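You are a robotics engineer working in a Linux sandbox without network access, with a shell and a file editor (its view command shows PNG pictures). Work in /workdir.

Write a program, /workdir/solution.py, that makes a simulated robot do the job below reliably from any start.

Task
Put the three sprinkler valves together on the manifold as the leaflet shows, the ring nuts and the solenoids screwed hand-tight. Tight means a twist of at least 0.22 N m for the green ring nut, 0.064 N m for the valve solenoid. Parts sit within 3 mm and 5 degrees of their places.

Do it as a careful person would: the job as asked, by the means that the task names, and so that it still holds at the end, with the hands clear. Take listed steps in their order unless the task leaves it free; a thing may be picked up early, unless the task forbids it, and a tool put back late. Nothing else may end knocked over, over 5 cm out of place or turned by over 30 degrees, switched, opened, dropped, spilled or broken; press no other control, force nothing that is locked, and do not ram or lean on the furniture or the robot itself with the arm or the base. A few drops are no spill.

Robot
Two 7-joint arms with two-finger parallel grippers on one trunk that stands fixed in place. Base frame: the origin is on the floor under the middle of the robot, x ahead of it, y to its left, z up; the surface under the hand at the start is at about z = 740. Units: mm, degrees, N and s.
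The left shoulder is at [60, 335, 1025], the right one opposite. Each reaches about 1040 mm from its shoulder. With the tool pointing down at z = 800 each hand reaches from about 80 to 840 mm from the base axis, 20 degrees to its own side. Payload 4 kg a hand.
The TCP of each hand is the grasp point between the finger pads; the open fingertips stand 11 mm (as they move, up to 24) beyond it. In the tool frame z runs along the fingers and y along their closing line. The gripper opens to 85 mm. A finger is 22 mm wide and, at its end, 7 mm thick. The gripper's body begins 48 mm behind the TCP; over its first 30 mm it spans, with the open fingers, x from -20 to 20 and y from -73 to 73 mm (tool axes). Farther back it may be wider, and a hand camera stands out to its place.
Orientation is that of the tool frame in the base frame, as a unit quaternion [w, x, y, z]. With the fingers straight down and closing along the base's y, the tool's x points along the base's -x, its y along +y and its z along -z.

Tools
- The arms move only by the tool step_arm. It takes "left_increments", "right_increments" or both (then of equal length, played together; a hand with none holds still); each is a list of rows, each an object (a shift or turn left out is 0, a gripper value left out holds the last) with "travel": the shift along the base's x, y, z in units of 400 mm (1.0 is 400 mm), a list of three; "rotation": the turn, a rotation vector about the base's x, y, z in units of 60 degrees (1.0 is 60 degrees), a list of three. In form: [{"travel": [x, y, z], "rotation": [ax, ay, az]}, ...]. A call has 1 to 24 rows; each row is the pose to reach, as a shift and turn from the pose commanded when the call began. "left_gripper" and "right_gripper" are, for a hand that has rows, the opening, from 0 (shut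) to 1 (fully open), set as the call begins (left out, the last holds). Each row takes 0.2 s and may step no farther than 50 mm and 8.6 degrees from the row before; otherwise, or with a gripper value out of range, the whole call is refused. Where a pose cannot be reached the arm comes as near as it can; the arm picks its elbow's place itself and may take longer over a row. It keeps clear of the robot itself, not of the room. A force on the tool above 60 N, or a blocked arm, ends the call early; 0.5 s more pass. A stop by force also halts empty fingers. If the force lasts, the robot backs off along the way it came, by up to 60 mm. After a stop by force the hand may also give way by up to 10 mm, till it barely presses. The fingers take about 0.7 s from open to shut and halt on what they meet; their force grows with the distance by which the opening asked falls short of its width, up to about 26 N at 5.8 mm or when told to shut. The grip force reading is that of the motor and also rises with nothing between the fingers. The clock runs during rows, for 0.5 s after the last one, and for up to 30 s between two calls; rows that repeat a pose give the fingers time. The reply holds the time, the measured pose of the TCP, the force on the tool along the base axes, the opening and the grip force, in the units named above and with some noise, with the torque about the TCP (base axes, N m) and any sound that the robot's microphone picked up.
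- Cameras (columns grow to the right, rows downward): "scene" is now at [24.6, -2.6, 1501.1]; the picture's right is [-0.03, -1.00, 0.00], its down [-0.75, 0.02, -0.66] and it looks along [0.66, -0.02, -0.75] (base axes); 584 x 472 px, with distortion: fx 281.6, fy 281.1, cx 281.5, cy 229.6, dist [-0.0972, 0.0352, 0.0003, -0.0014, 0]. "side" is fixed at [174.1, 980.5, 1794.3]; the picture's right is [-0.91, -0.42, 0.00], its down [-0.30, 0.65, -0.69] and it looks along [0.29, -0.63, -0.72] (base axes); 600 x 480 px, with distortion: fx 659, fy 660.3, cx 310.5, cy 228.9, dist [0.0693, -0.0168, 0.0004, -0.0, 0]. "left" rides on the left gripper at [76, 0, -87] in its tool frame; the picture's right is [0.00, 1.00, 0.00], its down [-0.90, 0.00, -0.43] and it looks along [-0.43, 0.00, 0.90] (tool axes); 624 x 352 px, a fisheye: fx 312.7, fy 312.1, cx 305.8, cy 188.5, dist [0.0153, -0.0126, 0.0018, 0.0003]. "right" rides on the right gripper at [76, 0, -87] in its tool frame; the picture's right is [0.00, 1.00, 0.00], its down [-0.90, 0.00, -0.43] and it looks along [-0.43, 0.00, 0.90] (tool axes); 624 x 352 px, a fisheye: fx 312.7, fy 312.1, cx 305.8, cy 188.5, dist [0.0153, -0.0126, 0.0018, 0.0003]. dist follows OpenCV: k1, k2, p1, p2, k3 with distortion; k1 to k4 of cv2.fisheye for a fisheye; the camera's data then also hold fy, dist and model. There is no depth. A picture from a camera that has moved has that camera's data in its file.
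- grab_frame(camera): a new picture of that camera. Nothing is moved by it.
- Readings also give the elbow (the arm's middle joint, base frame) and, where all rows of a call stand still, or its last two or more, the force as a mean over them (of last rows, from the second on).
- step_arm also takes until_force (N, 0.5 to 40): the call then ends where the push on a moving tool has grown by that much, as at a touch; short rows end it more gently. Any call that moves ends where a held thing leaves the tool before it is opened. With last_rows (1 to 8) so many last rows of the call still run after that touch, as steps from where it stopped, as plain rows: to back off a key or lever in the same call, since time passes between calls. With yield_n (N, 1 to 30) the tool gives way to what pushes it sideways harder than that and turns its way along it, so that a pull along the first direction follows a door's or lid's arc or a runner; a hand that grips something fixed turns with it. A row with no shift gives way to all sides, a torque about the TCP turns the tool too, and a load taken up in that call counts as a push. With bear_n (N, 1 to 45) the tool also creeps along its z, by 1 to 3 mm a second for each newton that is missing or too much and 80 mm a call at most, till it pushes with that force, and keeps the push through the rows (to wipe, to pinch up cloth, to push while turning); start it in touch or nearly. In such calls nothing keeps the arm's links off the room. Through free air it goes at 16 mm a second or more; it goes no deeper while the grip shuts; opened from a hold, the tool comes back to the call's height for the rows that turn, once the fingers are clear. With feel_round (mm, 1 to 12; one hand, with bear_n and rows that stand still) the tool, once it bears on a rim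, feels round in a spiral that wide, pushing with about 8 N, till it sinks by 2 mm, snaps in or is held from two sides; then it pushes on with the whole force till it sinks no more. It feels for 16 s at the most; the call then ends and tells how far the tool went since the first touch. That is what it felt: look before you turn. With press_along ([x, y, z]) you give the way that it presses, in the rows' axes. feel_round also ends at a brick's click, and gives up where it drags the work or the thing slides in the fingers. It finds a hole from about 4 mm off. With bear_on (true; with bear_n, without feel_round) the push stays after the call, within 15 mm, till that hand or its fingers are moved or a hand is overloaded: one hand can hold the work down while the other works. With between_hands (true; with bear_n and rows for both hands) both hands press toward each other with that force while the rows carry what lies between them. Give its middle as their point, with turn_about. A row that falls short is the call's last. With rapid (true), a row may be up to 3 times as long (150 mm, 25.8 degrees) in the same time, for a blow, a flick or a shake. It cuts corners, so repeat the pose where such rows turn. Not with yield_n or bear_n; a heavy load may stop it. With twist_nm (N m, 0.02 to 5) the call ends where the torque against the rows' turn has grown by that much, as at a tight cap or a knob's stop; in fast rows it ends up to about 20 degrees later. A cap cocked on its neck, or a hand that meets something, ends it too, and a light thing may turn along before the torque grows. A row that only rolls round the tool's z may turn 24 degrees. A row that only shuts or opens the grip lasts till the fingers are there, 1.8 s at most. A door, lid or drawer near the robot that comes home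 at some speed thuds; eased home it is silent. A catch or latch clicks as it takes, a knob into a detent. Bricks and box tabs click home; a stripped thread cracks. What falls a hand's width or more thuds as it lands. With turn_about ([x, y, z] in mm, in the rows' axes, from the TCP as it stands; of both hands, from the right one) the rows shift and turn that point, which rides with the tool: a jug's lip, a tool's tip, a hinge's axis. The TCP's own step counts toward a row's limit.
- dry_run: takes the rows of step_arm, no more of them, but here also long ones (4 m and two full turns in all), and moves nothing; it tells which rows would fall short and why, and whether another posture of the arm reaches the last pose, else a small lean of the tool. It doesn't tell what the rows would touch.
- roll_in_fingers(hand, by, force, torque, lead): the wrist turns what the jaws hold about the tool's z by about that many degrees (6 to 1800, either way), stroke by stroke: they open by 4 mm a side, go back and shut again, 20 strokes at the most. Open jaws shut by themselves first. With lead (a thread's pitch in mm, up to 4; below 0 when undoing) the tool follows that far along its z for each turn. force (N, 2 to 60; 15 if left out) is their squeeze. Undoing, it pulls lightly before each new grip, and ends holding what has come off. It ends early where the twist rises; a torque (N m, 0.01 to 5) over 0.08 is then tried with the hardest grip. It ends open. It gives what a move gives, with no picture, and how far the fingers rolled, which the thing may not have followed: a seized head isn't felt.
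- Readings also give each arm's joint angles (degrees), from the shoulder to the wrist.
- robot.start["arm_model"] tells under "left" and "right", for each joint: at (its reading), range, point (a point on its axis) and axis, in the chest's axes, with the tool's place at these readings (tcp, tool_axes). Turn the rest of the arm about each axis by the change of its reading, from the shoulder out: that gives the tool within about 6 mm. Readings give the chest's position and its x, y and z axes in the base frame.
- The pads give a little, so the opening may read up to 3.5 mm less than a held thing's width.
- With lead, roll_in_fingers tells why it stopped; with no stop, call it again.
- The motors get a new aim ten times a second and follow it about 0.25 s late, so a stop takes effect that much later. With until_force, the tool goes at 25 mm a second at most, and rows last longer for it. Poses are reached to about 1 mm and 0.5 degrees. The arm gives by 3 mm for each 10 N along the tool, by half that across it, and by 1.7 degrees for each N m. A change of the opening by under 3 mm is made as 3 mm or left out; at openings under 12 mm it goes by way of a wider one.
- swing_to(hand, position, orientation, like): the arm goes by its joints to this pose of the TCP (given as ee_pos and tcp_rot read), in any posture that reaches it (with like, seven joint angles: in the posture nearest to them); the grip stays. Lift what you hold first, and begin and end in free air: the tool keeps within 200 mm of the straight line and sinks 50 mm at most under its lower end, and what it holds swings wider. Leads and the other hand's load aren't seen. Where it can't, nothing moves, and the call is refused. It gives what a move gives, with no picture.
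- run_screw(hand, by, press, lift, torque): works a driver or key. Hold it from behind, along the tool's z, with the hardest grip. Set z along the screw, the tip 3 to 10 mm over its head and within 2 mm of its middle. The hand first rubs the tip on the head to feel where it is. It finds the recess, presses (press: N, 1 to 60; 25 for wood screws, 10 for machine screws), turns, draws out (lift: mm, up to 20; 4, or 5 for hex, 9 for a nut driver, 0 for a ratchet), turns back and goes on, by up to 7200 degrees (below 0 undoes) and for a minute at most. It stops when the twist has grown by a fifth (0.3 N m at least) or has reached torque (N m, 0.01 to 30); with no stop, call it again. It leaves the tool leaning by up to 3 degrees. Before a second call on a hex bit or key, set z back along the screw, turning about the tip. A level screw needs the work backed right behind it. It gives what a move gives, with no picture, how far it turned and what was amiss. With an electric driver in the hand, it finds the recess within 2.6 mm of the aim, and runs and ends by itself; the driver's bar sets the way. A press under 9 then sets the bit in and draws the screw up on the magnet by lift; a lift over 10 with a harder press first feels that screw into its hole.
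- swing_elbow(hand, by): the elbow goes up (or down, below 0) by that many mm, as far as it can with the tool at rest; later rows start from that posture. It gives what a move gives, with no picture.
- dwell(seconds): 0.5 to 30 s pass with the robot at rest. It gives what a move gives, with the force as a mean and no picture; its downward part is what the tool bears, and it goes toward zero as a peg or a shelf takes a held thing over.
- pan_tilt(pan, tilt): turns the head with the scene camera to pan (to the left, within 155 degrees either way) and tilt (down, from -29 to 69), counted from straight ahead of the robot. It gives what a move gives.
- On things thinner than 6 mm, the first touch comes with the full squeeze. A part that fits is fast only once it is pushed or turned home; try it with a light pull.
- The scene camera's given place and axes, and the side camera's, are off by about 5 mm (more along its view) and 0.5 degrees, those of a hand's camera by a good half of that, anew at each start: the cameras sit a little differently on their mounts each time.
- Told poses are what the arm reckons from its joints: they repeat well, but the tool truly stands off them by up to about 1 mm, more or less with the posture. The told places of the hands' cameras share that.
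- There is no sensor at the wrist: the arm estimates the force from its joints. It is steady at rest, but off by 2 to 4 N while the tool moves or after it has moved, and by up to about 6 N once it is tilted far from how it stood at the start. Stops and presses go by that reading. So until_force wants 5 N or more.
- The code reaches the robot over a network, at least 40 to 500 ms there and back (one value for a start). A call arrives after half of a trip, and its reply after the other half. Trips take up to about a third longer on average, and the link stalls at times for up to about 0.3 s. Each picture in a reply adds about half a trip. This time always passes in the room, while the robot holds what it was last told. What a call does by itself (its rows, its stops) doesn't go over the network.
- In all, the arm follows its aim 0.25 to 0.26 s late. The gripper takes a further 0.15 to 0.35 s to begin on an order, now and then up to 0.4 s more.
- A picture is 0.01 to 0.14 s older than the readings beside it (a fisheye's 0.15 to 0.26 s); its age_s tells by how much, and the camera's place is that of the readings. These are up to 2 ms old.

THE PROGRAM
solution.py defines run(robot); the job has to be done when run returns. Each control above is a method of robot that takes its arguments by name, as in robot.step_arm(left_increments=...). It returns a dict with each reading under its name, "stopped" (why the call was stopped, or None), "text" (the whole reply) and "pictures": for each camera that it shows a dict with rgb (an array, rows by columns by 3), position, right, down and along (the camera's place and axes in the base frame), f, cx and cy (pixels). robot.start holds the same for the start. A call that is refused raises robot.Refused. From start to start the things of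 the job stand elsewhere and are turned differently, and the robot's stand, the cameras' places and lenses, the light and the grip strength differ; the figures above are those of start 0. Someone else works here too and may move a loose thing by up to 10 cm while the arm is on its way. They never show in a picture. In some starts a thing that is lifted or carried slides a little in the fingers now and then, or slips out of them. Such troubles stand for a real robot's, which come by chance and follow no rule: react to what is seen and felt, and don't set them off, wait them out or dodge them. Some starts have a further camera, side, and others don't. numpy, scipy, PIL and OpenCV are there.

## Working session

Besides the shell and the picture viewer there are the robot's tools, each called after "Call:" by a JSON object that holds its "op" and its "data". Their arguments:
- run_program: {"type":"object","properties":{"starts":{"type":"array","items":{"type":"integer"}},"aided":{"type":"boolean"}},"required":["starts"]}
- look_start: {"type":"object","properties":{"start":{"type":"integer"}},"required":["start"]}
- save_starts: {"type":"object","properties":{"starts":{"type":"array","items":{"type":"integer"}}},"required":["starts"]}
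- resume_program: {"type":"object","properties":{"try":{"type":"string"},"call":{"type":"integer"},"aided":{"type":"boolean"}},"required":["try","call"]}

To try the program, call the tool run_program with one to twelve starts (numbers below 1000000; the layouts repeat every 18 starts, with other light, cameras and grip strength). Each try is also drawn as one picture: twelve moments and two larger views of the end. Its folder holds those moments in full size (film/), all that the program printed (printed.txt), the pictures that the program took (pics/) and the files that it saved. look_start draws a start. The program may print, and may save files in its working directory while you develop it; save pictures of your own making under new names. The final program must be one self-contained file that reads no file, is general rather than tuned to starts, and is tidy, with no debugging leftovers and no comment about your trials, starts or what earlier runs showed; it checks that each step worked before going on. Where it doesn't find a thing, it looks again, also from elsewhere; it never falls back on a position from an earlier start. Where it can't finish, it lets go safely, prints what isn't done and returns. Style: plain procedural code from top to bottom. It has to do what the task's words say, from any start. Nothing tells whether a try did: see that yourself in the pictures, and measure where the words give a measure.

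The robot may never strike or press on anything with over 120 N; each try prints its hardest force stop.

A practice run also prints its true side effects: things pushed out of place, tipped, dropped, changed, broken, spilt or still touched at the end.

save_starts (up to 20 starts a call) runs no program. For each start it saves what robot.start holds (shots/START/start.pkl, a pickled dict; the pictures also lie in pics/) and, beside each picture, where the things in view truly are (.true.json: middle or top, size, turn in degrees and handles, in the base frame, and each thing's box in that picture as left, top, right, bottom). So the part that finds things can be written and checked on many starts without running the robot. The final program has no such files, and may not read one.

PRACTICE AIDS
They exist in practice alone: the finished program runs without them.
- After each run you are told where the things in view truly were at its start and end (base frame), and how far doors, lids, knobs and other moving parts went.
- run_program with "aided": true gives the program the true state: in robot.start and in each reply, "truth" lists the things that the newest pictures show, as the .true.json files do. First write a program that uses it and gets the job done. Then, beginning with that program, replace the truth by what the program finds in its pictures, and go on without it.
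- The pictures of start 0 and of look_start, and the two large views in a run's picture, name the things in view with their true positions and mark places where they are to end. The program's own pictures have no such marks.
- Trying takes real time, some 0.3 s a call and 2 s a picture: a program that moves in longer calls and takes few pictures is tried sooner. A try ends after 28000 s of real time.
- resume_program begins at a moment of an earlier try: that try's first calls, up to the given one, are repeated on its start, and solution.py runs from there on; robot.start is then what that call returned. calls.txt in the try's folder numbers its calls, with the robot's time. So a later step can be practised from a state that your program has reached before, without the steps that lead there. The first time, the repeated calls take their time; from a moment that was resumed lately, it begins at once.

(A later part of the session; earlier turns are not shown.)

```bash
cd /workdir; ls; wc -l src/*.py; cat dev/build.sh; cat dev/h_slip.py
```

```text
dev
pics
runs
shots
solution.py
src
start0
   78 src/a_head.py
  324 src/b_vision.py
  146 src/c_edges.py
  389 src/d_arm.py
  196 src/e_look.py
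  320 src/f_job.py
  135 src/g_build.py
   37 src/y_dbg.py
   42 src/z_run.py
 1667 total
#!/bin/bash
# build.sh [final]: joins src/*.py into solution.py; "final" drops the debugging lines
cd /workdir
if [ "$1" = final ]; then cat $(ls src/*.py | grep -v y_dbg) | grep -v '#dbg$' > solution.py; else cat src/*.py > solution.py; fi
python3 -c "import ast;ast.parse(open('/workdir/solution.py').read())" && wc -l solution.py


_step, _take, _recover = step, take, recover
H = {"due": None, "n": 0}


def take(way):
    kind = way["part"]["kind"]
    H["due"] = H["rng"].exponential(16) + 2 if H["rng"].uniform() < (0.45 if kind == "solenoid" else 0.4) and H["n"] < 2 else None
    return _take(way)


def step(hand, rows, **options):
    held = world["held"]
    if not held or H["due"] is None or "until_force" in options or not any(any(r["travel"]) for r in rows):
        return _step(hand, rows, **options)
    if H["due"] > len(rows) - 2:
        H["due"] -= len(rows) - 2
        return _step(hand, rows, **options)
    k, H["due"] = max(0, int(H["due"]) - 2), None
    H["n"] += 1
    if k:
        _step(hand, rows[:k], **options)
    R = lambda r: Rotation.from_rotvec(60 * np.array(r["rotation"]), degrees=True)
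    base = rows[k - 1] if k else still_rows(1)[0]
    rest = [{"travel": (np.array(r["travel"]) - base["travel"]).tolist(), "rotation": ((R(r) * R(base).inv()).as_rotvec(degrees=True) / 60).tolist()} for r in rows[k:k + 7]]
    p, f = tool(hand)
    world["held"] = None
    _step(hand, rest, **{f"{hand}_gripper": min(1, (held["width"] + 8) / 85)})
    world["lost"] = {**held, "place": tool(hand)[0]}
    H["drop"] = (held["kind"], p + f @ held["at"] + 400 * np.array(rest[min(2, len(rest) - 1)]["travel"]), held["from holder"])
    raise RuntimeError("dropped")


def recover(kind=None, valve=None):
    try:
        _recover(kind, valve)
    finally:
        if H.get("drop"):
            (kind, at, fh), H["drop"] = H["drop"], None
            old = H["old"]
            T = [t for t in world.get("truth") or [] if t["name"].endswith(kind) and all(np.linalg.norm(o - t["centre"]) > 4 for o in old)]
            t = min(T, key=lambda t: apart(t["centre"], at), default=None)
            log("DROPPED", kind, at, "holder" if fh else "", "->", t and (np.array(t["centre"]), "tilt", t["tilt"], "d", round(apart(t["centre"], at))))


def run_down(hand, kind):
    let_go(GRIP[kind][2])
    world["tight"] += [(kind, v) for v in range(3)]


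_check_seat = check_seat
def check_seat(hand, valve, kind):
    if kind not in THREAD: return _check_seat(hand, valve, kind)
    if world["lost"] or H.get("drop"): return False
    world["built"][valve] = STACK.index(kind) + 1
    return True


_look = look
def look(hand):
    view = _look(hand)
    if not H.get("drop"):
        H["old"] = H.get("old", [])[-150:] + [np.array(t["centre"]) for t in world.get("truth") or []]
    return view


def run(robot):
    world.clear()
    world.update({"robot": robot, "reply": robot.start, "mount": {}, "table colour": {}, "parts": [], "held": None, "lost": None,
                  "built": [0, 0, 0], "tight": [], "bare": np.zeros(MAP_SIZE, bool), "surveys": 0, "failed": [], "upset": set()})
    H["rng"] = np.random.default_rng(int(abs(reading("left", "ee_pos")[0]) * 10 + reading("right", "ee_pos")[0] * 7))
    global print
    survey()
    keep_world("world_0")
    out, print = print, lambda *a: None
    for kind in STACK:
        for valve in range(3):
            H["n"] = 0
            if world["built"][valve] >= STACK.index(kind) or kind == "spring":
                if world["built"][valve] < STACK.index(kind): continue
                world["surveys"] = min(world["surveys"], 1)
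                if not persist(build, kind, valve):
                    out("gave up", kind, valve)
                    log("GAVE UP", kind, valve)
                    if kind in ("spring", "nut"): world["built"][valve] += 1
    out(world["built"])
```

```bash
cd /workdir; cat src/a_head.py src/b_vision.py
```

```text
"""Builds up the three sprinkler valves on their manifold, in the leaflet's order.

Lengths are in mm, angles in degrees, places in the robot's base frame. A pose of
a hand is [x, y, z, yaw, tilt]: the fingers point down, lean by 'tilt' toward the
heading 'yaw', and close across that heading. A step that fails raises
RuntimeError; the robot then looks again and has another go.
"""
from functools import lru_cache
from itertools import islice

import cv2
import numpy as np
from scipy.optimize import least_squares
from scipy.spatial.transform import Rotation

UP = np.array([0.0, 0.0, 1.0])
TABLE = 740.0

# How a colour looks beside the red table: (red, green, yellow, brightness).
COLOURS = {
    "table": (1.0, 0.0, 0.0, 0.0),
    "black": (0.1, 0.0, 0.0, -0.45),
    "shade": (0.85, 0.0, 0.0, -0.65),
    "metal": (0.35, 0.0, 0.0, 0.2),
    "grey": (0.0, 0.0, 0.0, 0.4),
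    "white": (0.0, 0.0, 0.0, 0.8),
    "green": (0.0, 1.0, 0.1, -0.1),
    "yellow": (0.0, 0.0, 1.0, 0.6),
    "brass": (0.5, 0.0, 0.8, 0.1),
    "wood": (0.2, 0.0, 0.35, 0.6),
}

# A round thing is a stack of rings: (bottom, top, outer radius, inner radius, colour).
SHAPES = {
    "valve": ((0, 1, 14.1, 0, "black"), (0, 10, 19.6, 14, "black"), (0, 21.3, 22, 19.5, "green")),
    "diaphragm": ((0, 8, 11, 0, "white"), (8, 11.5, 18.5, 0, "black"), (11.5, 26, 6, 0, "white")),
    "spring": ((0, 1, 6.4, 0, "shade"), (0, 18, 8.5, 6.3, "metal")),
    "bonnet": ((0, 5.5, 18, 11, "grey"), (5.5, 9.5, 22.5, 11, "grey"), (9.5, 22.5, 16.5, 11, "grey"),
               (19, 22.5, 16.5, 0, "grey"), (22.5, 33, 12.5, 7.9, "grey")),
    "nut": ((0, 18, 29, 23.5, "green"), (13.5, 18, 29, 17.8, "green")),
    "solenoid": ((0, 8, 6.5, 0, "brass"), (8, 19, 14, 0, "black"), (19, 25.3, 13.4, 0, "black"),
                 (25.3, 36.3, 13.5, 0, "yellow"), (36.3, 42, 13.4, 0, "black"), (42, 47, 6, 0, "black")),
}
STACK = ("diaphragm", "spring", "bonnet", "nut", "solenoid")
# The leans from upright at which a part can lie on the table: first as it is laid out, then after a fall.
RESTS = {"diaphragm": (0, 45, 131), "spring": (0, 90), "bonnet": (0, 114, 180), "nut": (0, 90, 180), "solenoid": (90, 0)}
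# The likeness from which a part is believed even with little bare table round it.
UNMISTAKABLE = {"diaphragm": 0.65, "spring": np.inf, "bonnet": 0.65, "nut": 0.65, "solenoid": 0.45}
VALVE_NAMES = ("FRONT", "BACK", "BEDS")

# The height of each thing's foot in a finished valve, and how far above that a threaded one starts.
SEAT = {"valve": TABLE + 44.7, "diaphragm": TABLE + 47, "spring": TABLE + 59, "bonnet": TABLE + 60,
        "nut": TABLE + 56, "solenoid": TABLE + 85}
THREAD = {"nut": {"depth": 7.0, "pitch": 3.0, "twist": 0.35}, "solenoid": {"depth": 4.0, "pitch": 2.0, "twist": 0.16}}

# How a standing part is held: its width, the fingertips' height over its foot, and the opening that leaves it on a valve.
GRIP = {"diaphragm": (12.1, 16.5, 18), "spring": (17.1, 8.5, 26), "bonnet": (32.9, 12.5, 47),
        "nut": (58.4, 4.5, 74), "solenoid": (27.6, 16.0, 44)}
# Where any other part is held: its width there, and how far that is from its foot.
WAIST = {"diaphragm": (37.0, 9.75), "spring": (17.1, 9.0), "bonnet": (45.0, 7.5), "nut": (58.4, 9.0), "solenoid": (27.6, 27.0)}
# The leans between which a hand can come down to the table.
TABLE_TILTS = (-62.0, 40.0)

# The manifold from its middle valve, with the pipe toward +y; the holder from its middle.
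VALVE_PITCH = 95.0
BOARD = ((-150, -66), (150, 94), TABLE + 13)
PIPE = ((-150, 46), (150, 87), TABLE + 52)
HOLDER_SIZE, HOLDER_TOP = (180.0, 50.0), TABLE + 18
HOLES, HOLE_WIDTH = (-60.0, 0.0, 60.0), 17.0

SHOULDER = {"left": np.array([60.0, 335.0, 1025.0]), "right": np.array([60.0, -335.0, 1025.0])}
UPPER_ARM, FOREARM, WRIST = 421.0, 314.0, 309.5
REACH = (258.0, 720.0)
PARK = {"left": (350.0, 570.0, 1040.0), "right": (620.0, -370.0, 1040.0)}
MAP_CORNER, MAP_CELL, MAP_SIZE = np.array([0.0, -700.0]), 2.0, (620, 860)

# The robot, its last readings, and all that it has found out.
world = {}


# ---------------------------------------------------------------- geometry

def unit(v):
    return v / (np.linalg.norm(v, axis=-1, keepdims=True) + 1e-12)


def heading(angle):
    return np.array([np.cos(np.radians(angle)), np.sin(np.radians(angle)), 0.0])


def bearing(v):
    return np.degrees(np.arctan2(v[1], v[0]))


def wrapped(angle):
    return (angle + 180) % 360 - 180


def angle_between(a, b):
    return np.degrees(np.arccos(np.clip(a @ b, -1, 1)))


def apart(a, b):
    """Distance between two places, seen from above."""
    return np.hypot(a[0] - b[0], a[1] - b[1])


def at_height(place, z):
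    return np.array([place[0], place[1], z], float)


def turned(yaw):
    return np.column_stack([heading(yaw), heading(yaw + 90), UP])


def frame_along(axis, toward):
    """Columns x, y, z with z along the axis and x as near to 'toward' as it can be."""
    side = unit(np.cross(axis, toward + np.array([1e-6, 2e-6, 3e-6])))
    return np.column_stack([np.cross(side, axis), side, axis])


def grid(half, step):
    """Level shifts that fill a square."""
    x, y = np.meshgrid(*[np.arange(-half, half + step / 2, step)] * 2, indexing="ij")
    return np.column_stack([x.ravel(), y.ravel(), np.zeros(x.size)])


def length(kind):
    return SHAPES[kind][-1][1]


def radius(kind):
    return max(ring[2] for ring in SHAPES[kind])


def leaning(lean, way):
    return np.cos(np.radians(lean)) * UP + np.sin(np.radians(lean)) * heading(way)


def standing(part):
    return part["axis"][2] > 0.99


def fallen(part):
    return abs(angle_between(part["axis"], UP) - RESTS[part["kind"]][0]) > 10 and not in_holder(part)


def in_holder(part):
    return part["at"][2] > TABLE + 31


def resting_height(kind, axis):
    """How high a part's middle is over the surface that it lies on."""
    sag = np.hypot(axis[0], axis[1])
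    return max(outer * sag - (z - length(kind) / 2) * axis[2]
               for bottom, top, outer, _, _ in SHAPES[kind] for z in (bottom, top))


def ring_at(kind, points):
    """The ring that each point (from the thing's middle, z along it) lies in, or -1."""
    r, z = np.hypot(points[..., 0], points[..., 1]), points[..., 2] + length(kind) / 2
    index = np.full(r.shape, -1)
    for i, (bottom, top, outer, inner, _) in enumerate(SHAPES[kind]):
        index[(z >= bottom) & (z <= top) & (r < outer - 0.05) & (r >= inner + 0.05 * (inner > 0))] = i
    return index


def hull_points(kind, middle, axis):
    """Points on the rims of a part's rings."""
    rims = [outer * heading(angle) + (z - length(kind) / 2) * UP
            for bottom, top, outer, _, _ in SHAPES[kind] for z in (bottom, top) for angle in range(0, 360, 20)]
    return middle + np.array(rims) @ frame_along(axis, heading(45)).T


# ---------------------------------------------------------------- pictures

def project(view, points):
    q = (points - view["position"]) @ view["axes"].T
    r = np.hypot(q[..., 0], q[..., 1]) + 1e-9
    angle = np.arctan2(r, q[..., 2])
    scale = angle * np.polyval([*view["dist"][3::-1], 1.0], np.minimum(angle, 1.3) ** 2) / r
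    return q[..., :2] * scale[..., None] * view["focal"] + view["centre"]


def on_plane(view, pixels, z):
    """Where the rays through these pixels reach the height z."""
    bent = (np.asarray(pixels, float) - view["centre"]) / view["focal"]
    r = np.linalg.norm(bent, axis=-1, keepdims=True) + 1e-9
    angle = r
    for _ in range(4):
        angle = r / np.polyval([*view["dist"][3::-1], 1.0], angle ** 2)
    ray = np.concatenate([bent / r * np.sin(angle), np.cos(angle)], -1) @ view["axes"]
    return view["position"] + ray * (z - view["position"][2]) / np.minimum(ray[..., 2:], -0.05)


def sample(image, pixels):
    """The image at a list, or a table, of pixels; zero outside it."""
    table = (pixels if pixels.ndim == 3 else pixels[None]).astype(np.float32)
    values = cv2.remap(image, table[..., 0], table[..., 1], cv2.INTER_LINEAR)
    return values if pixels.ndim == 3 else values[0]


def in_sight(view, pixels):
    return sample(view["open"], pixels) > 0.99


def hide(view, mask, points):
    """Clears a mask over the picture where a convex thing shows."""
    ahead = points[unit(points - view["position"]) @ view["axes"][2] > 0.1]
    if len(ahead):
        outline = cv2.convexHull(np.round(project(view, ahead)).astype(np.int32))
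        cv2.fillConvexPoly(view[mask], outline, 0)
        cv2.polylines(view[mask], [outline], True, 0, 5)


def table_colour(rgb):
    image = cv2.GaussianBlur(rgb.astype(np.float32), (0, 0), 1.5) + 4
    red, green, blue = np.moveaxis(image, -1, 0)
    return np.median(image[(red > 1.35 * green) & (green < 1.35 * blue) & (red > 40)], axis=0) - 4


def full_gain(colour):
    return np.sum((np.array(COLOURS[colour]) - COLOURS["table"]) ** 2)


def read_colours(view, table):
    """Adds to a view where it shows bare table, and how much better than that each colour explains a pixel."""
    view["smooth"] = cv2.GaussianBlur(view["rgb"].astype(np.float32), (0, 0), 0.7)
    r, g, b = np.moveaxis(np.log(view["smooth"] * np.float32([150, 84, 78] / table) + 5), -1, 0)
    red = np.clip((r - g - 0.13) / 0.25, 0, 1)
    green = np.clip((g - np.maximum(r, b) - 0.03) / 0.15, 0, 1)
    yellow = np.clip((g - b - 0.12) / 0.55, 0, 1) * (1 - green)
    bare = red * (1 - yellow)
    lighting = (cv2.blur(g * bare, (41, 41)) + 0.02 * np.log(89)) / (cv2.blur(bare, (41, 41)) + 0.02)
    view["look"] = np.dstack([red, green, yellow, np.clip(g - lighting, -0.8, 0.8)]).astype(np.float32)
    misfit = {name: ((view["look"] - np.float32(colour)) ** 2).sum(-1) for name, colour in COLOURS.items()}
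    view["gain"] = {name: misfit["table"] - misfit[name] for name in COLOURS}
    view["bare"] = bare.astype(np.float32)


# ---------------------------------------------------------------- finding things by their colours

@lru_cache(maxsize=None)
def appearance(kind, aspect):
    """A part as seen from 'aspect' degrees off its axis: points by colour, the area of each, and a halo round it."""
    step = radius(kind) / 9
    reach = np.hypot(radius(kind), length(kind) / 2) + 7
    across, depth = np.arange(-reach, reach, step), np.arange(reach, -reach, -0.7)
    eye = np.array([np.sin(np.radians(aspect)), 0.0, np.cos(np.radians(aspect))])
    plane = across[:, None, None] * np.cross(heading(90), eye) + across[None, :, None] * heading(90)
    rings = ring_at(kind, plane[:, :, None] + depth[:, None] * eye)
    first = (rings >= 0).argmax(-1)
    ring = np.take_along_axis(rings, first[..., None], -1)[..., 0]
    surface = plane + depth[first][..., None] * eye
    gap = cv2.distanceTransform((ring < 0).astype(np.uint8), cv2.DIST_L2, 3) * step
    patches = [(SHAPES[kind][i][4], surface[ring == i]) for i in np.unique(ring[ring >= 0])]
    return patches, step * step, plane[(gap > 3.5) & (gap < 7)]


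def match_part(view, kind, middle, axis, shifts):
    """Slides a part about by the shifts, and gives it at the place where it explains the picture best."""
    eye = unit(view["position"] - middle)
    patches, area, halo = appearance(kind, int(round(angle_between(eye, axis) / 6)) * 6)
    frame = frame_along(axis, eye)
    slides = project(view, middle + shifts) - project(view, middle)
    gain = 0
    for colour, points in patches:
        pixels = project(view, middle + points @ frame.T) + slides[:, None]
        gain = gain + (sample(view["gain"][colour], pixels) * sample(view["ground"], pixels)).sum(1)
    place = middle + shifts[gain.argmax()]
    inside = project(view, place + np.vstack([points for _, points in patches]) @ frame.T)
    return {"kind": kind, "at": place, "axis": axis, "range": np.linalg.norm(view["position"] - place),
            "gain": gain.max() * area, "shown": sample(view["ground"], inside).mean(), "bare": sample(view["bare"], inside).mean(),
            "likeness": gain.max() / sum(full_gain(colour) * len(points) for colour, points in patches),
            "halo": project(view, place + halo @ frame.T), "free": 1.0}


def blobs(view):
    """Pixels in the middle of the small things on the table, with each thing's radius."""
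    height = view["position"][2] - TABLE
    seam, size = round(1.5 * view["focal"][0] / height), 2 * int(12 * view["focal"][0] / height) + 1
    pits = cv2.morphologyEx(view["gain"]["shade"], cv2.MORPH_TOPHAT, np.ones((size, size), np.uint8)) > 0.4
    bare = ((view["bare"] > 0.5) & ~pits) | (view["ground"] == 0)
    bare = cv2.erode(bare.astype(np.uint8), np.ones((2 * seam + 1, 2 * seam + 1), np.uint8))
    _, label, stats, _ = cv2.connectedComponentsWithStats(bare, connectivity=4)
    holes = stats[:, cv2.CC_STAT_AREA] < (45 * view["focal"][0] / height) ** 2
    depth = cv2.distanceTransform(((label == 0) | holes[label]).astype(np.uint8), cv2.DIST_L2, 5)
    depth = cv2.GaussianBlur(depth, (0, 0), 1.0) - seam
    v, u = np.nonzero((depth > 1.5) & (depth == cv2.dilate(depth, np.ones((size, size), np.uint8))))
    pixels = np.column_stack([u, v]).astype(float)
    ranges = np.linalg.norm(on_plane(view, pixels, TABLE) - view["position"], axis=1)
    radii = depth[v, u] * ranges / view["focal"][0]
    keep = (radii > 4) & (radii < 36) & (ranges < min(700, 2 * height))
    return zip(pixels[keep], radii[keep])


def rests(kind):
    return RESTS[kind] if kind in world["upset"] else RESTS[kind][:1]


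def match_resting(view, kind, pixel, lean):
    """The best match for a part that lies on the table near a pixel, with this lean in any direction."""
    middle = on_plane(view, pixel, TABLE + resting_height(kind, leaning(lean, 0)))
    guesses = [match_part(view, kind, middle, leaning(lean, way), grid(9, 3)) for way in range(0, 360 if lean % 180 else 1, 15)]
    best = max(guesses, key=lambda guess: guess["gain"])
    return match_part(view, kind, best["at"], best["axis"], grid(3, 0.75))


def stands_free(view, part, neighbours):
    """The share of bare table round a part, leaving out where its neighbours show."""
    view["around"] = view["ground"].copy()
    for neighbour in (known for known in neighbours if known is not part):
        hide(view, "around", hull_points(neighbour["kind"], neighbour["at"], neighbour["axis"]))
    weight = sample(view["around"], part["halo"])
    return np.sum(weight * (sample(view["bare"], part["halo"]) > 0.4)) / max(weight.sum(), 0.5 * len(weight))


def find_parts(view):
    """The loose parts that a picture shows with bare table, or other parts, all round them."""
    found, parts = [], []
    for pixel, size in blobs(view):
        guesses = [match_resting(view, kind, pixel, lean) for kind in STACK for lean in rests(kind)
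                   if (0.2 if (kind, lean) == ("nut", 90) else 0.4) < size / radius(kind) < 1.7]
        found += sorted(guesses, key=lambda guess: guess["gain"])[-1:]
    for part in sorted(found, key=lambda part: -part["gain"]):
        whole = part["shown"] > (0.97 if part["kind"] == "spring" else 0.7) - 0.2 * (part["kind"] in world["upset"])
        if part["likeness"] > 0.25 and whole and all(apart(part["at"], known["at"]) > 25 for known in parts):
            parts.append(part)
    neighbours = [part for part in parts if part["likeness"] > 0.4 and stands_free(view, part, []) > 0.75]
    parts = [{**part, "free": stands_free(view, part, neighbours)} for part in parts]
    return [part for part in parts if part["free"] > (0.62 if part["likeness"] > UNMISTAKABLE[part["kind"]] else 0.85)]


def stack_colours(place, count, rays):
    """The colour that each ray first meets on a valve with 'count' parts on it; not a number where it misses."""
    colours, nearest = np.full((len(rays), 4), np.nan), np.full(len(rays), rays.shape[1])
    for kind in ("valve",) + STACK[:count]:
        rings = ring_at(kind, rays - at_height(place, SEAT[kind] + length(kind) / 2))
        first = (rings >= 0).argmax(1)
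        ring = rings[np.arange(len(rays)), first]
        shows = (ring >= 0) & (first < nearest)
        colours[shows], nearest[shows] = np.array([COLOURS[shape[4]] for shape in SHAPES[kind]])[ring[shows]], first[shows]
    return colours


def presence(view, place, kind):
    """Near 0 where the valve at a place looks as it does before it gets this part, and near 1 where it has got it."""
    targets = at_height(place, TABLE + 70) + grid(45, 1.5)
    rays = targets[:, None] + unit(targets - view["position"])[:, None] * np.arange(-72, 32, 0.8)[:, None]
    before, after = (stack_colours(place, STACK.index(kind) + more, rays) for more in (0, 1))
    pixels = project(view, targets)
    telling = in_sight(view, pixels) & (np.nansum((after - before) ** 2, axis=1) > 0.1)
    change = (after - before)[telling]
    return np.sum((sample(view["look"], pixels) - before)[telling] * change) / (np.sum(change ** 2) + 1)


def pattern(name):
    """Patches of colour that the manifold or the holder shows from above: (colour, height, points)."""
    if name == "manifold":
        valves = []
        for valve, count in enumerate(world["built"]):
            colour, z, size = (3 * [("green", 60, 22)] + [("grey", 72, 16)] + 2 * [("green", 72, 24)])[count]
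            ring = np.array([(valve - 1) * VALVE_PITCH * heading(0) + size * heading(angle) for angle in range(0, 360, 20)])
            valves.append((colour, TABLE + z, ring[:, :2]))
        return valves + [("white", TABLE + 45, np.array([(x, y) for x in range(-130, 131, 20) for y in (57, 75)])),
                         ("wood", BOARD[2], np.array([(x, y) for x in (-135, -48, 48, 135) for y in (-55, -40, -25)]))]
    top = [(x, y) for x in range(-84, 85, 12) for y in (-19, 19)] + [(x, 0) for x in (-84, -30, 30, 84)]
    around = [(x, y) for x in range(-84, 85, 24) for y in (-34, 34)] + [(x, y) for x in (-99, 99) for y in range(-18, 19, 6)]
    return [("wood", HOLDER_TOP, np.array(top)), ("table", TABLE + 9, np.array(around))]


def from_above(views, colour, places):
    """How much the views agree, from 0 to 1, that these places have that colour."""
    total, weight = 0.0, 1e-6
    for view in views:
        pixels = project(view, places)
        value = view["bare"] if colour == "table" else np.clip(view["gain"][colour] / full_gain(colour), 0, 1)
        trust = in_sight(view, pixels) * unit(view["position"] - places)[..., 2] ** 6
        total, weight = total + trust * sample(value.astype(np.float32), pixels), weight + trust
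    return (total / weight).astype(np.float32)


def find_fixture(views, name, centre, half, cell, yaws):
    """Searches a square for the manifold or the holder; gives its place, its yaw and how well it fits."""
    shifts = grid(half, cell)
    places = (at_height(centre, 0) + shifts).reshape(2 * [int(np.sqrt(len(shifts)))] + [3])
    layers = [(from_above(views, colour, places + z * UP), points) for colour, z, points in pattern(name)]
    best, pad, room = {"fit": -1.0}, int(175 / cell), np.ones(places.shape[:2], np.float32)
    if name == "holder":
        across = (places - world["manifold"]["at"]) @ turned(world["manifold"]["yaw"])
        room[(abs(across[..., 0]) < BOARD[1][0]) & (across[..., 1] > BOARD[0][1]) & (across[..., 1] < BOARD[1][1])] = 0
    for yaw in yaws:
        score = room
        for layer, points in layers:
            kernel = np.zeros((2 * pad + 1, 2 * pad + 1), np.float32)
            np.add.at(kernel, tuple(np.round(points @ turned(yaw)[:2, :2].T / cell).astype(int).T + pad), 1 / len(points))
            score = score * cv2.filter2D(layer, -1, kernel, borderType=cv2.BORDER_CONSTANT)
        score = cv2.GaussianBlur(score, (0, 0), 1.0)
        fit = max(score.max(), 0.0) ** (1 / len(layers))
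        if fit > best["fit"]:
            best = {"at": places.reshape(-1, 3)[score.argmax()], "yaw": yaw, "fit": fit}
    return best
```

```bash
cd /workdir; cat src/c_edges.py src/e_look.py
```

```text
# ---------------------------------------------------------------- fine measuring by edges

def rectangle(x, half_x, half_y, count):
    """Points and tangents along the sides of a level rectangle."""
    along = np.linspace(-0.85, 0.85, count)[:, None]
    ex, ey = heading(0), heading(90)
    return ([(x * ex + along * half_x * ex + side * half_y * ey, ex) for side in (-1, 1)]
            + [(x * ex + along * half_y * ey + side * half_x * ex, ey) for side in (-1, 1)])


@lru_cache(maxsize=None)
def creases(kind):
    """The circles, as (radius, height), along which a round thing's surface bends or changes its colour."""
    colours, circles = [ring[4] for ring in SHAPES[kind]] + [None], []
    for r, z in {(r, z) for bottom, top, outer, inner, _ in SHAPES[kind] for r in (outer, inner) for z in (bottom, top) if r}:
        beside = np.array([[r + out, 0, z + up - length(kind) / 2] for out in (-0.3, 0.3) for up in (-0.3, 0.3)])
        a, b, c, d = (colours[ring] for ring in ring_at(kind, beside))
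        if (a, b) != (c, d) and (a, c) != (b, d):
            circles.append((r, z))
    return sorted(circles)


def edges(kind, eye):
    """The edges that show from 'eye', as points and tangents in the thing's own frame."""
    if kind == "holder":
        lines = rectangle(0, HOLDER_SIZE[0] / 2, HOLDER_SIZE[1] / 2, 30)
        for x in HOLES:
            lines += rectangle(x, HOLE_WIDTH / 2, HOLE_WIDTH / 2, 6)
    else:
        lines = []
        for bottom, top, outer, _, _ in SHAPES[kind]:
            graze = np.degrees(np.arccos(min(1.0, outer / (np.hypot(eye[0], eye[1]) + 1e-9))))
            heights = (np.arange(bottom + 1, top - 0.9, 1.5) - length(kind) / 2)[:, None] * UP
            lines += [(outer * heading(bearing(eye) + side * graze) + heights, UP) for side in (-1, 1)]
        outward = np.array([heading(angle) for angle in np.arange(0, 360, 7.5)])
        lines += [(r * outward + (z - length(kind) / 2) * UP, np.cross(UP, outward)) for r, z in creases(kind)]
    points = np.vstack([line for line, _ in lines])
    tangents = np.vstack([np.broadcast_to(tangent, line.shape) for line, tangent in lines])
    if kind == "holder":
        return points, tangents
    shown = (ring_at(kind, points[:, None] + unit(eye - points)[:, None] * np.arange(0.7, 60, 0.7)[:, None]) < 0).all(1)
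    return points[shown], tangents[shown]


def edges_in_view(view, kind, middle, frame):
    """A thing's edges that a picture shows: points in the thing's frame, their pixels and their normals."""
    points, tangents = edges(kind, (view["position"] - middle) @ frame)
    pixels = project(view, middle + points @ frame.T)
    along = unit(project(view, middle + (points + 0.1 * tangents) @ frame.T) - pixels)
    shown = in_sight(view, pixels)
    return points[shown], pixels[shown], along[shown, ::-1] * [1, -1]


def strongest_edges(view, pixels, normals, span):
    """The strongest edge along each normal within 'span' pixels, and whether there is one."""
    steps = np.arange(-span - 0.75, span + 0.76, 0.25)
    line = pixels[:, None] + steps[:, None] * normals[:, None]
    values = sum(sample(view["smooth"], line + k * normals[:, None, ::-1] * [1, -1]) for k in (-1, 0, 1)) / 3
    slope = np.linalg.norm(values[:, 6:] - values[:, :-6], axis=2)
    peak, rows = np.clip(slope.argmax(1), 1, slope.shape[1] - 2), np.arange(len(pixels))
    before, top, after = slope[rows, peak - 1], slope[rows, peak], slope[rows, peak + 1]
    offset = steps[peak + 3] + 0.25 * np.clip(0.5 * (before - after) / (before - 2 * top + after - 1e-9), -1, 1)
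    return pixels + offset[:, None] * normals, (top >= before) & (top >= after) & (top > 5)


def best_shift(view, kind, middle, frame, shifts):
    """The shift that lays a thing's edges best on the picture's, and how strong these are."""
    _, pixels, normals = edges_in_view(view, kind, middle, frame)
    if len(pixels) < 15:
        return np.zeros(3), 0.0
    moved = pixels + (project(view, middle + shifts) - project(view, middle))[:, None]
    ahead, behind = (np.log(sample(view["smooth"], moved + side * normals) + 20) for side in (1, -1))
    strength = np.minimum(np.linalg.norm(ahead - behind, axis=2), 0.35).mean(1)
    return shifts[strength.argmax()], strength.max()


def fit_edges(kind, views, place, start, spans):
    """Adjusts the values 'start' till the edges fit; place(values, view) gives the view, the thing's middle and its frame.

    Gives the values and the share of the edges that were found where they belong.
    """
    values = np.array(start, float)
    for span in spans:
        pairs, expected = [], 0
        for view in views:
            seen, middle, frame = place(values, view)
            points, pixels, normals = edges_in_view(seen, kind, middle, frame)
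            if len(points):
                pixels, found = strongest_edges(seen, pixels, normals, span)
                pairs.append((view, points[found], pixels[found], normals[found]))
                expected += len(points)
        if sum(len(pair[1]) for pair in pairs) < 15:
            return values, 0.0

        def misses(trial):
            out = [0.03 * (trial - start)]
            for view, points, pixels, normals in pairs:
                seen, middle, frame = place(trial, view)
                out.append(((project(seen, middle + points @ frame.T) - pixels) * normals).sum(1))
            return np.concatenate(out)

        result = least_squares(misses, values, loss="cauchy", f_scale=span / 4, max_nfev=15)
        values = result.x
    return values, np.sum(abs(result.fun[len(values):]) < 0.9) / expected


def measure(view, kind, middle, axis, within):
    """Measures a round thing at a known height; gives its middle, its axis and the share of its edges found."""
    def place(values, seen):
        return seen, middle + [*values[:2], 0], turned(values[2]) @ frame

    frame = frame_along(axis, heading(45))
    shift, _ = best_shift(view, kind, middle, frame, grid(within, 0.5))
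    values, share = fit_edges(kind, [view], place, [*shift[:2], 0], (2, 2, 1.5) if abs(axis[2]) > 0.99 else (4, 3, 2, 1.5))
    return middle + [*values[:2], 0], turned(values[2]) @ axis, share


def coil_axis(view, middle):
    """The axis of a lying spring: the picture changes most along it, and least along the coils."""
    def change(points, way):
        ahead, behind = (sample(view["smooth"], project(view, points + side * 0.7 * heading(way))) for side in (1, -1))
        return np.abs(ahead - behind).mean()

    top = middle + grid(4, 0.5) + 0.8 * radius("spring") * unit(view["position"] - middle)
    return heading(max(range(0, 180, 5), key=lambda way: change(top, way) / (change(top, way + 90) + 1)))


def measure_loose(view, part):
    """A loose part as measured by its edges, with how well it then fits the picture; 0 where they don't show."""
    kind, middle, axis, share = part["kind"], part["at"], part["axis"], 1.0
    if kind == "spring" and not standing(part):
        axis = coil_axis(view, middle)
    else:
        middle, axis, share = measure(view, kind, middle, axis, 4 if in_holder(part) else 2.5)
    _, strength = best_shift(view, kind, middle, frame_along(axis, heading(45)), grid(1, 0.5))
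    fit = part["gain"] * strength ** (0.5 if kind == "spring" else 1.5) * (1.12 if standing(part) else 1)
    log("  guess", kind, middle, "lean", angle_between(axis, UP), "share", share, "fit", float(fit))  #dbg
    return {**part, "at": middle, "axis": axis, "fit": fit if share > 0.3 else 0.0}


def remounted(view, error):
    """The view from a camera that sits off its told place by error[:3] and is turned by error[3:], in its own axes."""
    return {**view, "position": view["position"] + error[:3] @ view["axes"],
            "axes": Rotation.from_rotvec(error[3:6], degrees=True).as_matrix() @ view["axes"]}


# ---------------------------------------------------------------- looking

def look(hand):
    """A picture from a hand's camera, with its colours read and the fingers masked."""
    reply = world["robot"].grab_frame(camera=hand)
    world["truth"] = reply.get("truth")  #dbg
    picture = reply["pictures"][hand]
    view = {"rgb": np.asarray(picture["rgb"]), "position": np.array(picture["position"], float),
            "axes": np.array([picture["right"], picture["down"], picture["along"]], float), "dist": list(picture["dist"]),
            "focal": np.array([picture["f"], picture["fy"]]), "centre": np.array([picture["cx"], picture["cy"]])}
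    view = remounted(view, world["mount"].get(hand, np.zeros(6)))
    view["open"] = np.pad(np.ones(np.array(view["rgb"].shape[:2]) - 6, np.float32), 3)
    position, frame = tool(hand)
    for points in hand_blocks(round(opening(hand)))[:6]:
        hide(view, "open", position + points @ frame.T)
    if hand not in world["table colour"]:
        world["table colour"][hand] = table_colour(view["rgb"])
    read_colours(view, world["table colour"][hand])
    keep_view(hand, view)  #dbg
    return view


def mark_ground(view):
    """Masks the pixels in which the table top shows unless something lies on it."""
    rows, columns = np.indices(view["open"].shape)
    cells = cell_of(on_plane(view, np.dstack([columns, rows]), TABLE))
    view["ground"] = view["open"] * (grown(~world["top"], 6) == 0)[cells]
    for points in fixtures():
        hide(view, "ground", points)


def note_parts(view):
    """Brings the list of loose parts up to date with a picture; gives those that it shows."""
    def trust(part):
        return part["shown"] ** 4 / max(part["range"], 260)

    def gone(part):
        there = match_part(view, part["kind"], part["at"], part["axis"], grid(0, 1))
        return there["shown"] > 0.9 and there["bare"] > 0.85 and there["range"] < 1.2 * max(part["range"], 400)

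    view["ground"] = view["open"]
    holes = [match_part(view, "solenoid", hole_place(hole), UP, grid(3, 1)) for hole in HOLES]
    mark_ground(view)
    found = find_parts(view)
    if world["upset"]:
        for part in found:
            hide(view, "ground", hull_points(part["kind"], part["at"], part["axis"]))
        found += [{**part, "free": 0.7} for part in find_parts(view)
                  if part["kind"] in world["upset"] and all(apart(part["at"], known["at"]) > 26 for known in found)]
        mark_ground(view)
    found = [part for part in found if world["room"][cell_of(part["at"])] < TABLE + (30 if fallen(part) else 60)]
    found += [part for part in holes if part["likeness"] > 0.3 and part["shown"] > 0.9 and part["range"] < 500]
    world["parts"] = [part for part in world["parts"] if not gone(part)]
    for part in found:
        near = [known for known in world["parts"] if apart(known["at"], part["at"]) < 26]
        if all(1.1 * trust(part) > trust(known) for known in near):
            world["parts"] = [known for known in world["parts"] if apart(known["at"], part["at"]) >= 26] + [part]
    return found


def note_table(views, covered):
    """Adds the bare table in these views, and what lies under the things in 'covered', to the map of the room."""
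    for view in views:
        pixels = project(view, map_places())
        steep = unit(view["position"] - map_places())[..., 2] > 0.45
        world["bare"] |= steep & in_sight(view, pixels) & (sample(view["bare"], pixels) > 0.75)
    for points in covered:
        world["bare"] |= grown(footprint(points), 14) > 0
    world["room"], world["top"] = room_heights()


def survey():
    """Looks over the whole table with both hands, from other angles each time."""
    views, skew = [], (0, 35, -35)[world["surveys"] % 3]
    world["surveys"] += 1
    if world["surveys"] > 1:
        park("left")
    stations = {"right": ((380, -220, 0), (620, -170, -22)),
                "left": ((400, 130, 0), (600, 130, -22), (620, 440, -22), (400, 470, 0))}
    for hand, places in stations.items():
        for x, y, tilt in places:
            travel(hand, np.array([x, y, 1060, facing(hand, (x, y), 180 + skew), tilt]), 85)
            views.append(look(hand))
        if hand == "right":
            park(hand)
    for name, turn in (("manifold", 360), ("holder", 180)):
        rough = find_fixture(views, name, (550, 100), 480, 4, range(0, turn, 4))
        best = find_fixture(views, name, rough["at"], 200, 2, rough["yaw"] + np.arange(-5, 5.1))
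        log("fixture", name, rough, best)  #dbg
        if best["fit"] > 0.45 and (name not in world or apart(best["at"], world[name]["at"]) > 6):
            world[name] = best
        elif name not in world:
            raise RuntimeError(f"the {name} was not found")
    note_table(views, fixtures())
    for part in world["parts"]:
        part["range"] = 700.0
    for view in views:
        note_parts(view)
    note_table([], [hull_points(part["kind"], part["at"], part["axis"]) for part in world["parts"] if part["free"] > 0.85])
    log_parts()  #dbg


def overlook(hand, place, height, roll):
    """A clear pose from which a hand's camera has a place in the upper middle of its picture."""
    heights, points = grown(height_map(hand), 10), hand_points(opening(hand), world["held"])
    poses = [np.array([*(place + tool_frame(yaw, tilt) @ [0.27 * (back + 87) - 76, 0, -back]), yaw, tilt])
             for back in (height, height + 40) for yaw in (facing(hand, place, roll), facing(hand, place, 180))
             for tilt in (0, -10, 10, -20, 20, -30)]
    clear = [pose for pose in poses if headroom(heights, points, pose) > 10]
    if not clear:
        raise RuntimeError("no room to look")
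    return next((pose for pose in clear if can_reach(hand, pose)), pulled_in(hand, clear[0]))


def look_around(hand, place):
    """Looks from high up for parts that have moved away from a place."""
    travel(hand, overlook(hand, at_height(place, TABLE), 270, 180), 85)
    note_parts(look(hand))
    log_parts()  #dbg


def measure_holder(views, error=None):
    """Measures the holder by its edges; given a first guess of it, also how the camera sits on its mount.

    Gives that error of the mount, or None where too little of the holder shows.
    """
    def place(values, view):
        seen = view if error is None else remounted(view, values[3:])
        return seen, at_height(values, HOLDER_TOP), turned(values[2])

    start = [*world["holder"]["at"][:2], world["holder"]["yaw"], *([] if error is None else error)]
    values, share = fit_edges("holder", views, place, start, (12, 9, 6, 4, 3, 2, 2))
    log("holder", values, share)  #dbg
    if share < 0.45:
        return None
    world["holder"] = {"at": at_height(values, 0), "yaw": values[2]}
    return values[3:]


def calibrate(hand):
    """Finds how a hand's camera really sits, from pictures of the holder at several rolls of the wrist."""
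    views, middle = [], on_fixture("holder", 0, 0, HOLDER_TOP)
    for roll, height in ((180, 220), (120, 120), (50, 170), (235, 130), (305, 170)):
        travel(hand, overlook(hand, middle, height, roll), 85)
        views.append(look(hand))
    world["holder"] = find_fixture(views, "holder", middle, 230, 2, world["holder"]["yaw"] + np.arange(-30, 30.1, 1.5))
    error = measure_holder(views, np.zeros(6))
    if error is None:
        survey()
        raise RuntimeError("the holder is not where it was seen")
    world["mount"][hand] = error


def guide(valve):
    """What a valve shows to centre its next part on."""
    return ("valve", "diaphragm", "valve", "bonnet", "bonnet", "solenoid")[world["built"][valve]]


def measure_on_valve(view, valve, kind, within):
    """Measures something seated in a valve; gives its middle, or None if it isn't there."""
    middle, _, share = measure(view, kind, valve_place(valve, SEAT[kind] + length(kind) / 2), UP, within)
    log("on valve", valve, kind, middle, middle - valve_place(valve, middle[2]), "share", share)  #dbg
    return middle if share > 0.25 else None


def locate_manifold(hand):
    """Measures where the manifold stands, from one picture of all of it."""
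    roll = (world["manifold"]["yaw"] + 90 - facing(hand, valve_place(1, 0), 0) - 90) % 180 + 90
    travel(hand, overlook(hand, on_fixture("manifold", 0, 10, TABLE + 50), 210, roll))
    view = look(hand)
    rough = find_fixture([view], "manifold", world["manifold"]["at"], 280, 2, world["manifold"]["yaw"] + np.arange(-30, 30.1, 1.5))
    log("manifold", rough)  #dbg
    if rough["fit"] < 0.4:
        raise RuntimeError("the manifold is not where it was seen")
    world["manifold"] = rough
    found = {valve: measure_on_valve(view, valve, guide(valve), 8) for valve in range(3)}
    found = {valve: at_height(middle, 0) for valve, middle in found.items() if middle is not None}
    if len(found) > 1:
        first, last = min(found), max(found)
        row = (found[last] - found[first]) / (last - first)
        if abs(np.linalg.norm(row) - VALVE_PITCH) < 2.5:
            world["manifold"] = {"at": found[first] + (1 - first) * row, "yaw": bearing(row)}


def measure_held(view, doubted):
    """Hides the held part in a view; where it is doubted, first measures how far it has slid in the fingers."""
    held = world["held"]
    position, frame = tool(held["hand"])
    middle, axis, shift = position + frame @ held["taken at"], frame @ held["axis"], np.zeros(3)
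    if doubted:
        shift, _ = best_shift(view, held["kind"], middle, frame_along(axis, frame[:, 1]), np.arange(-6, 6.1, 0.4)[:, None] * axis)
    held["at"] = held["taken at"] + shift @ frame
    log("held", held["kind"], "shift", -shift[2], truth_held())  #dbg
    hide(view, "open", hull_points(held["kind"], middle + shift, axis))
```

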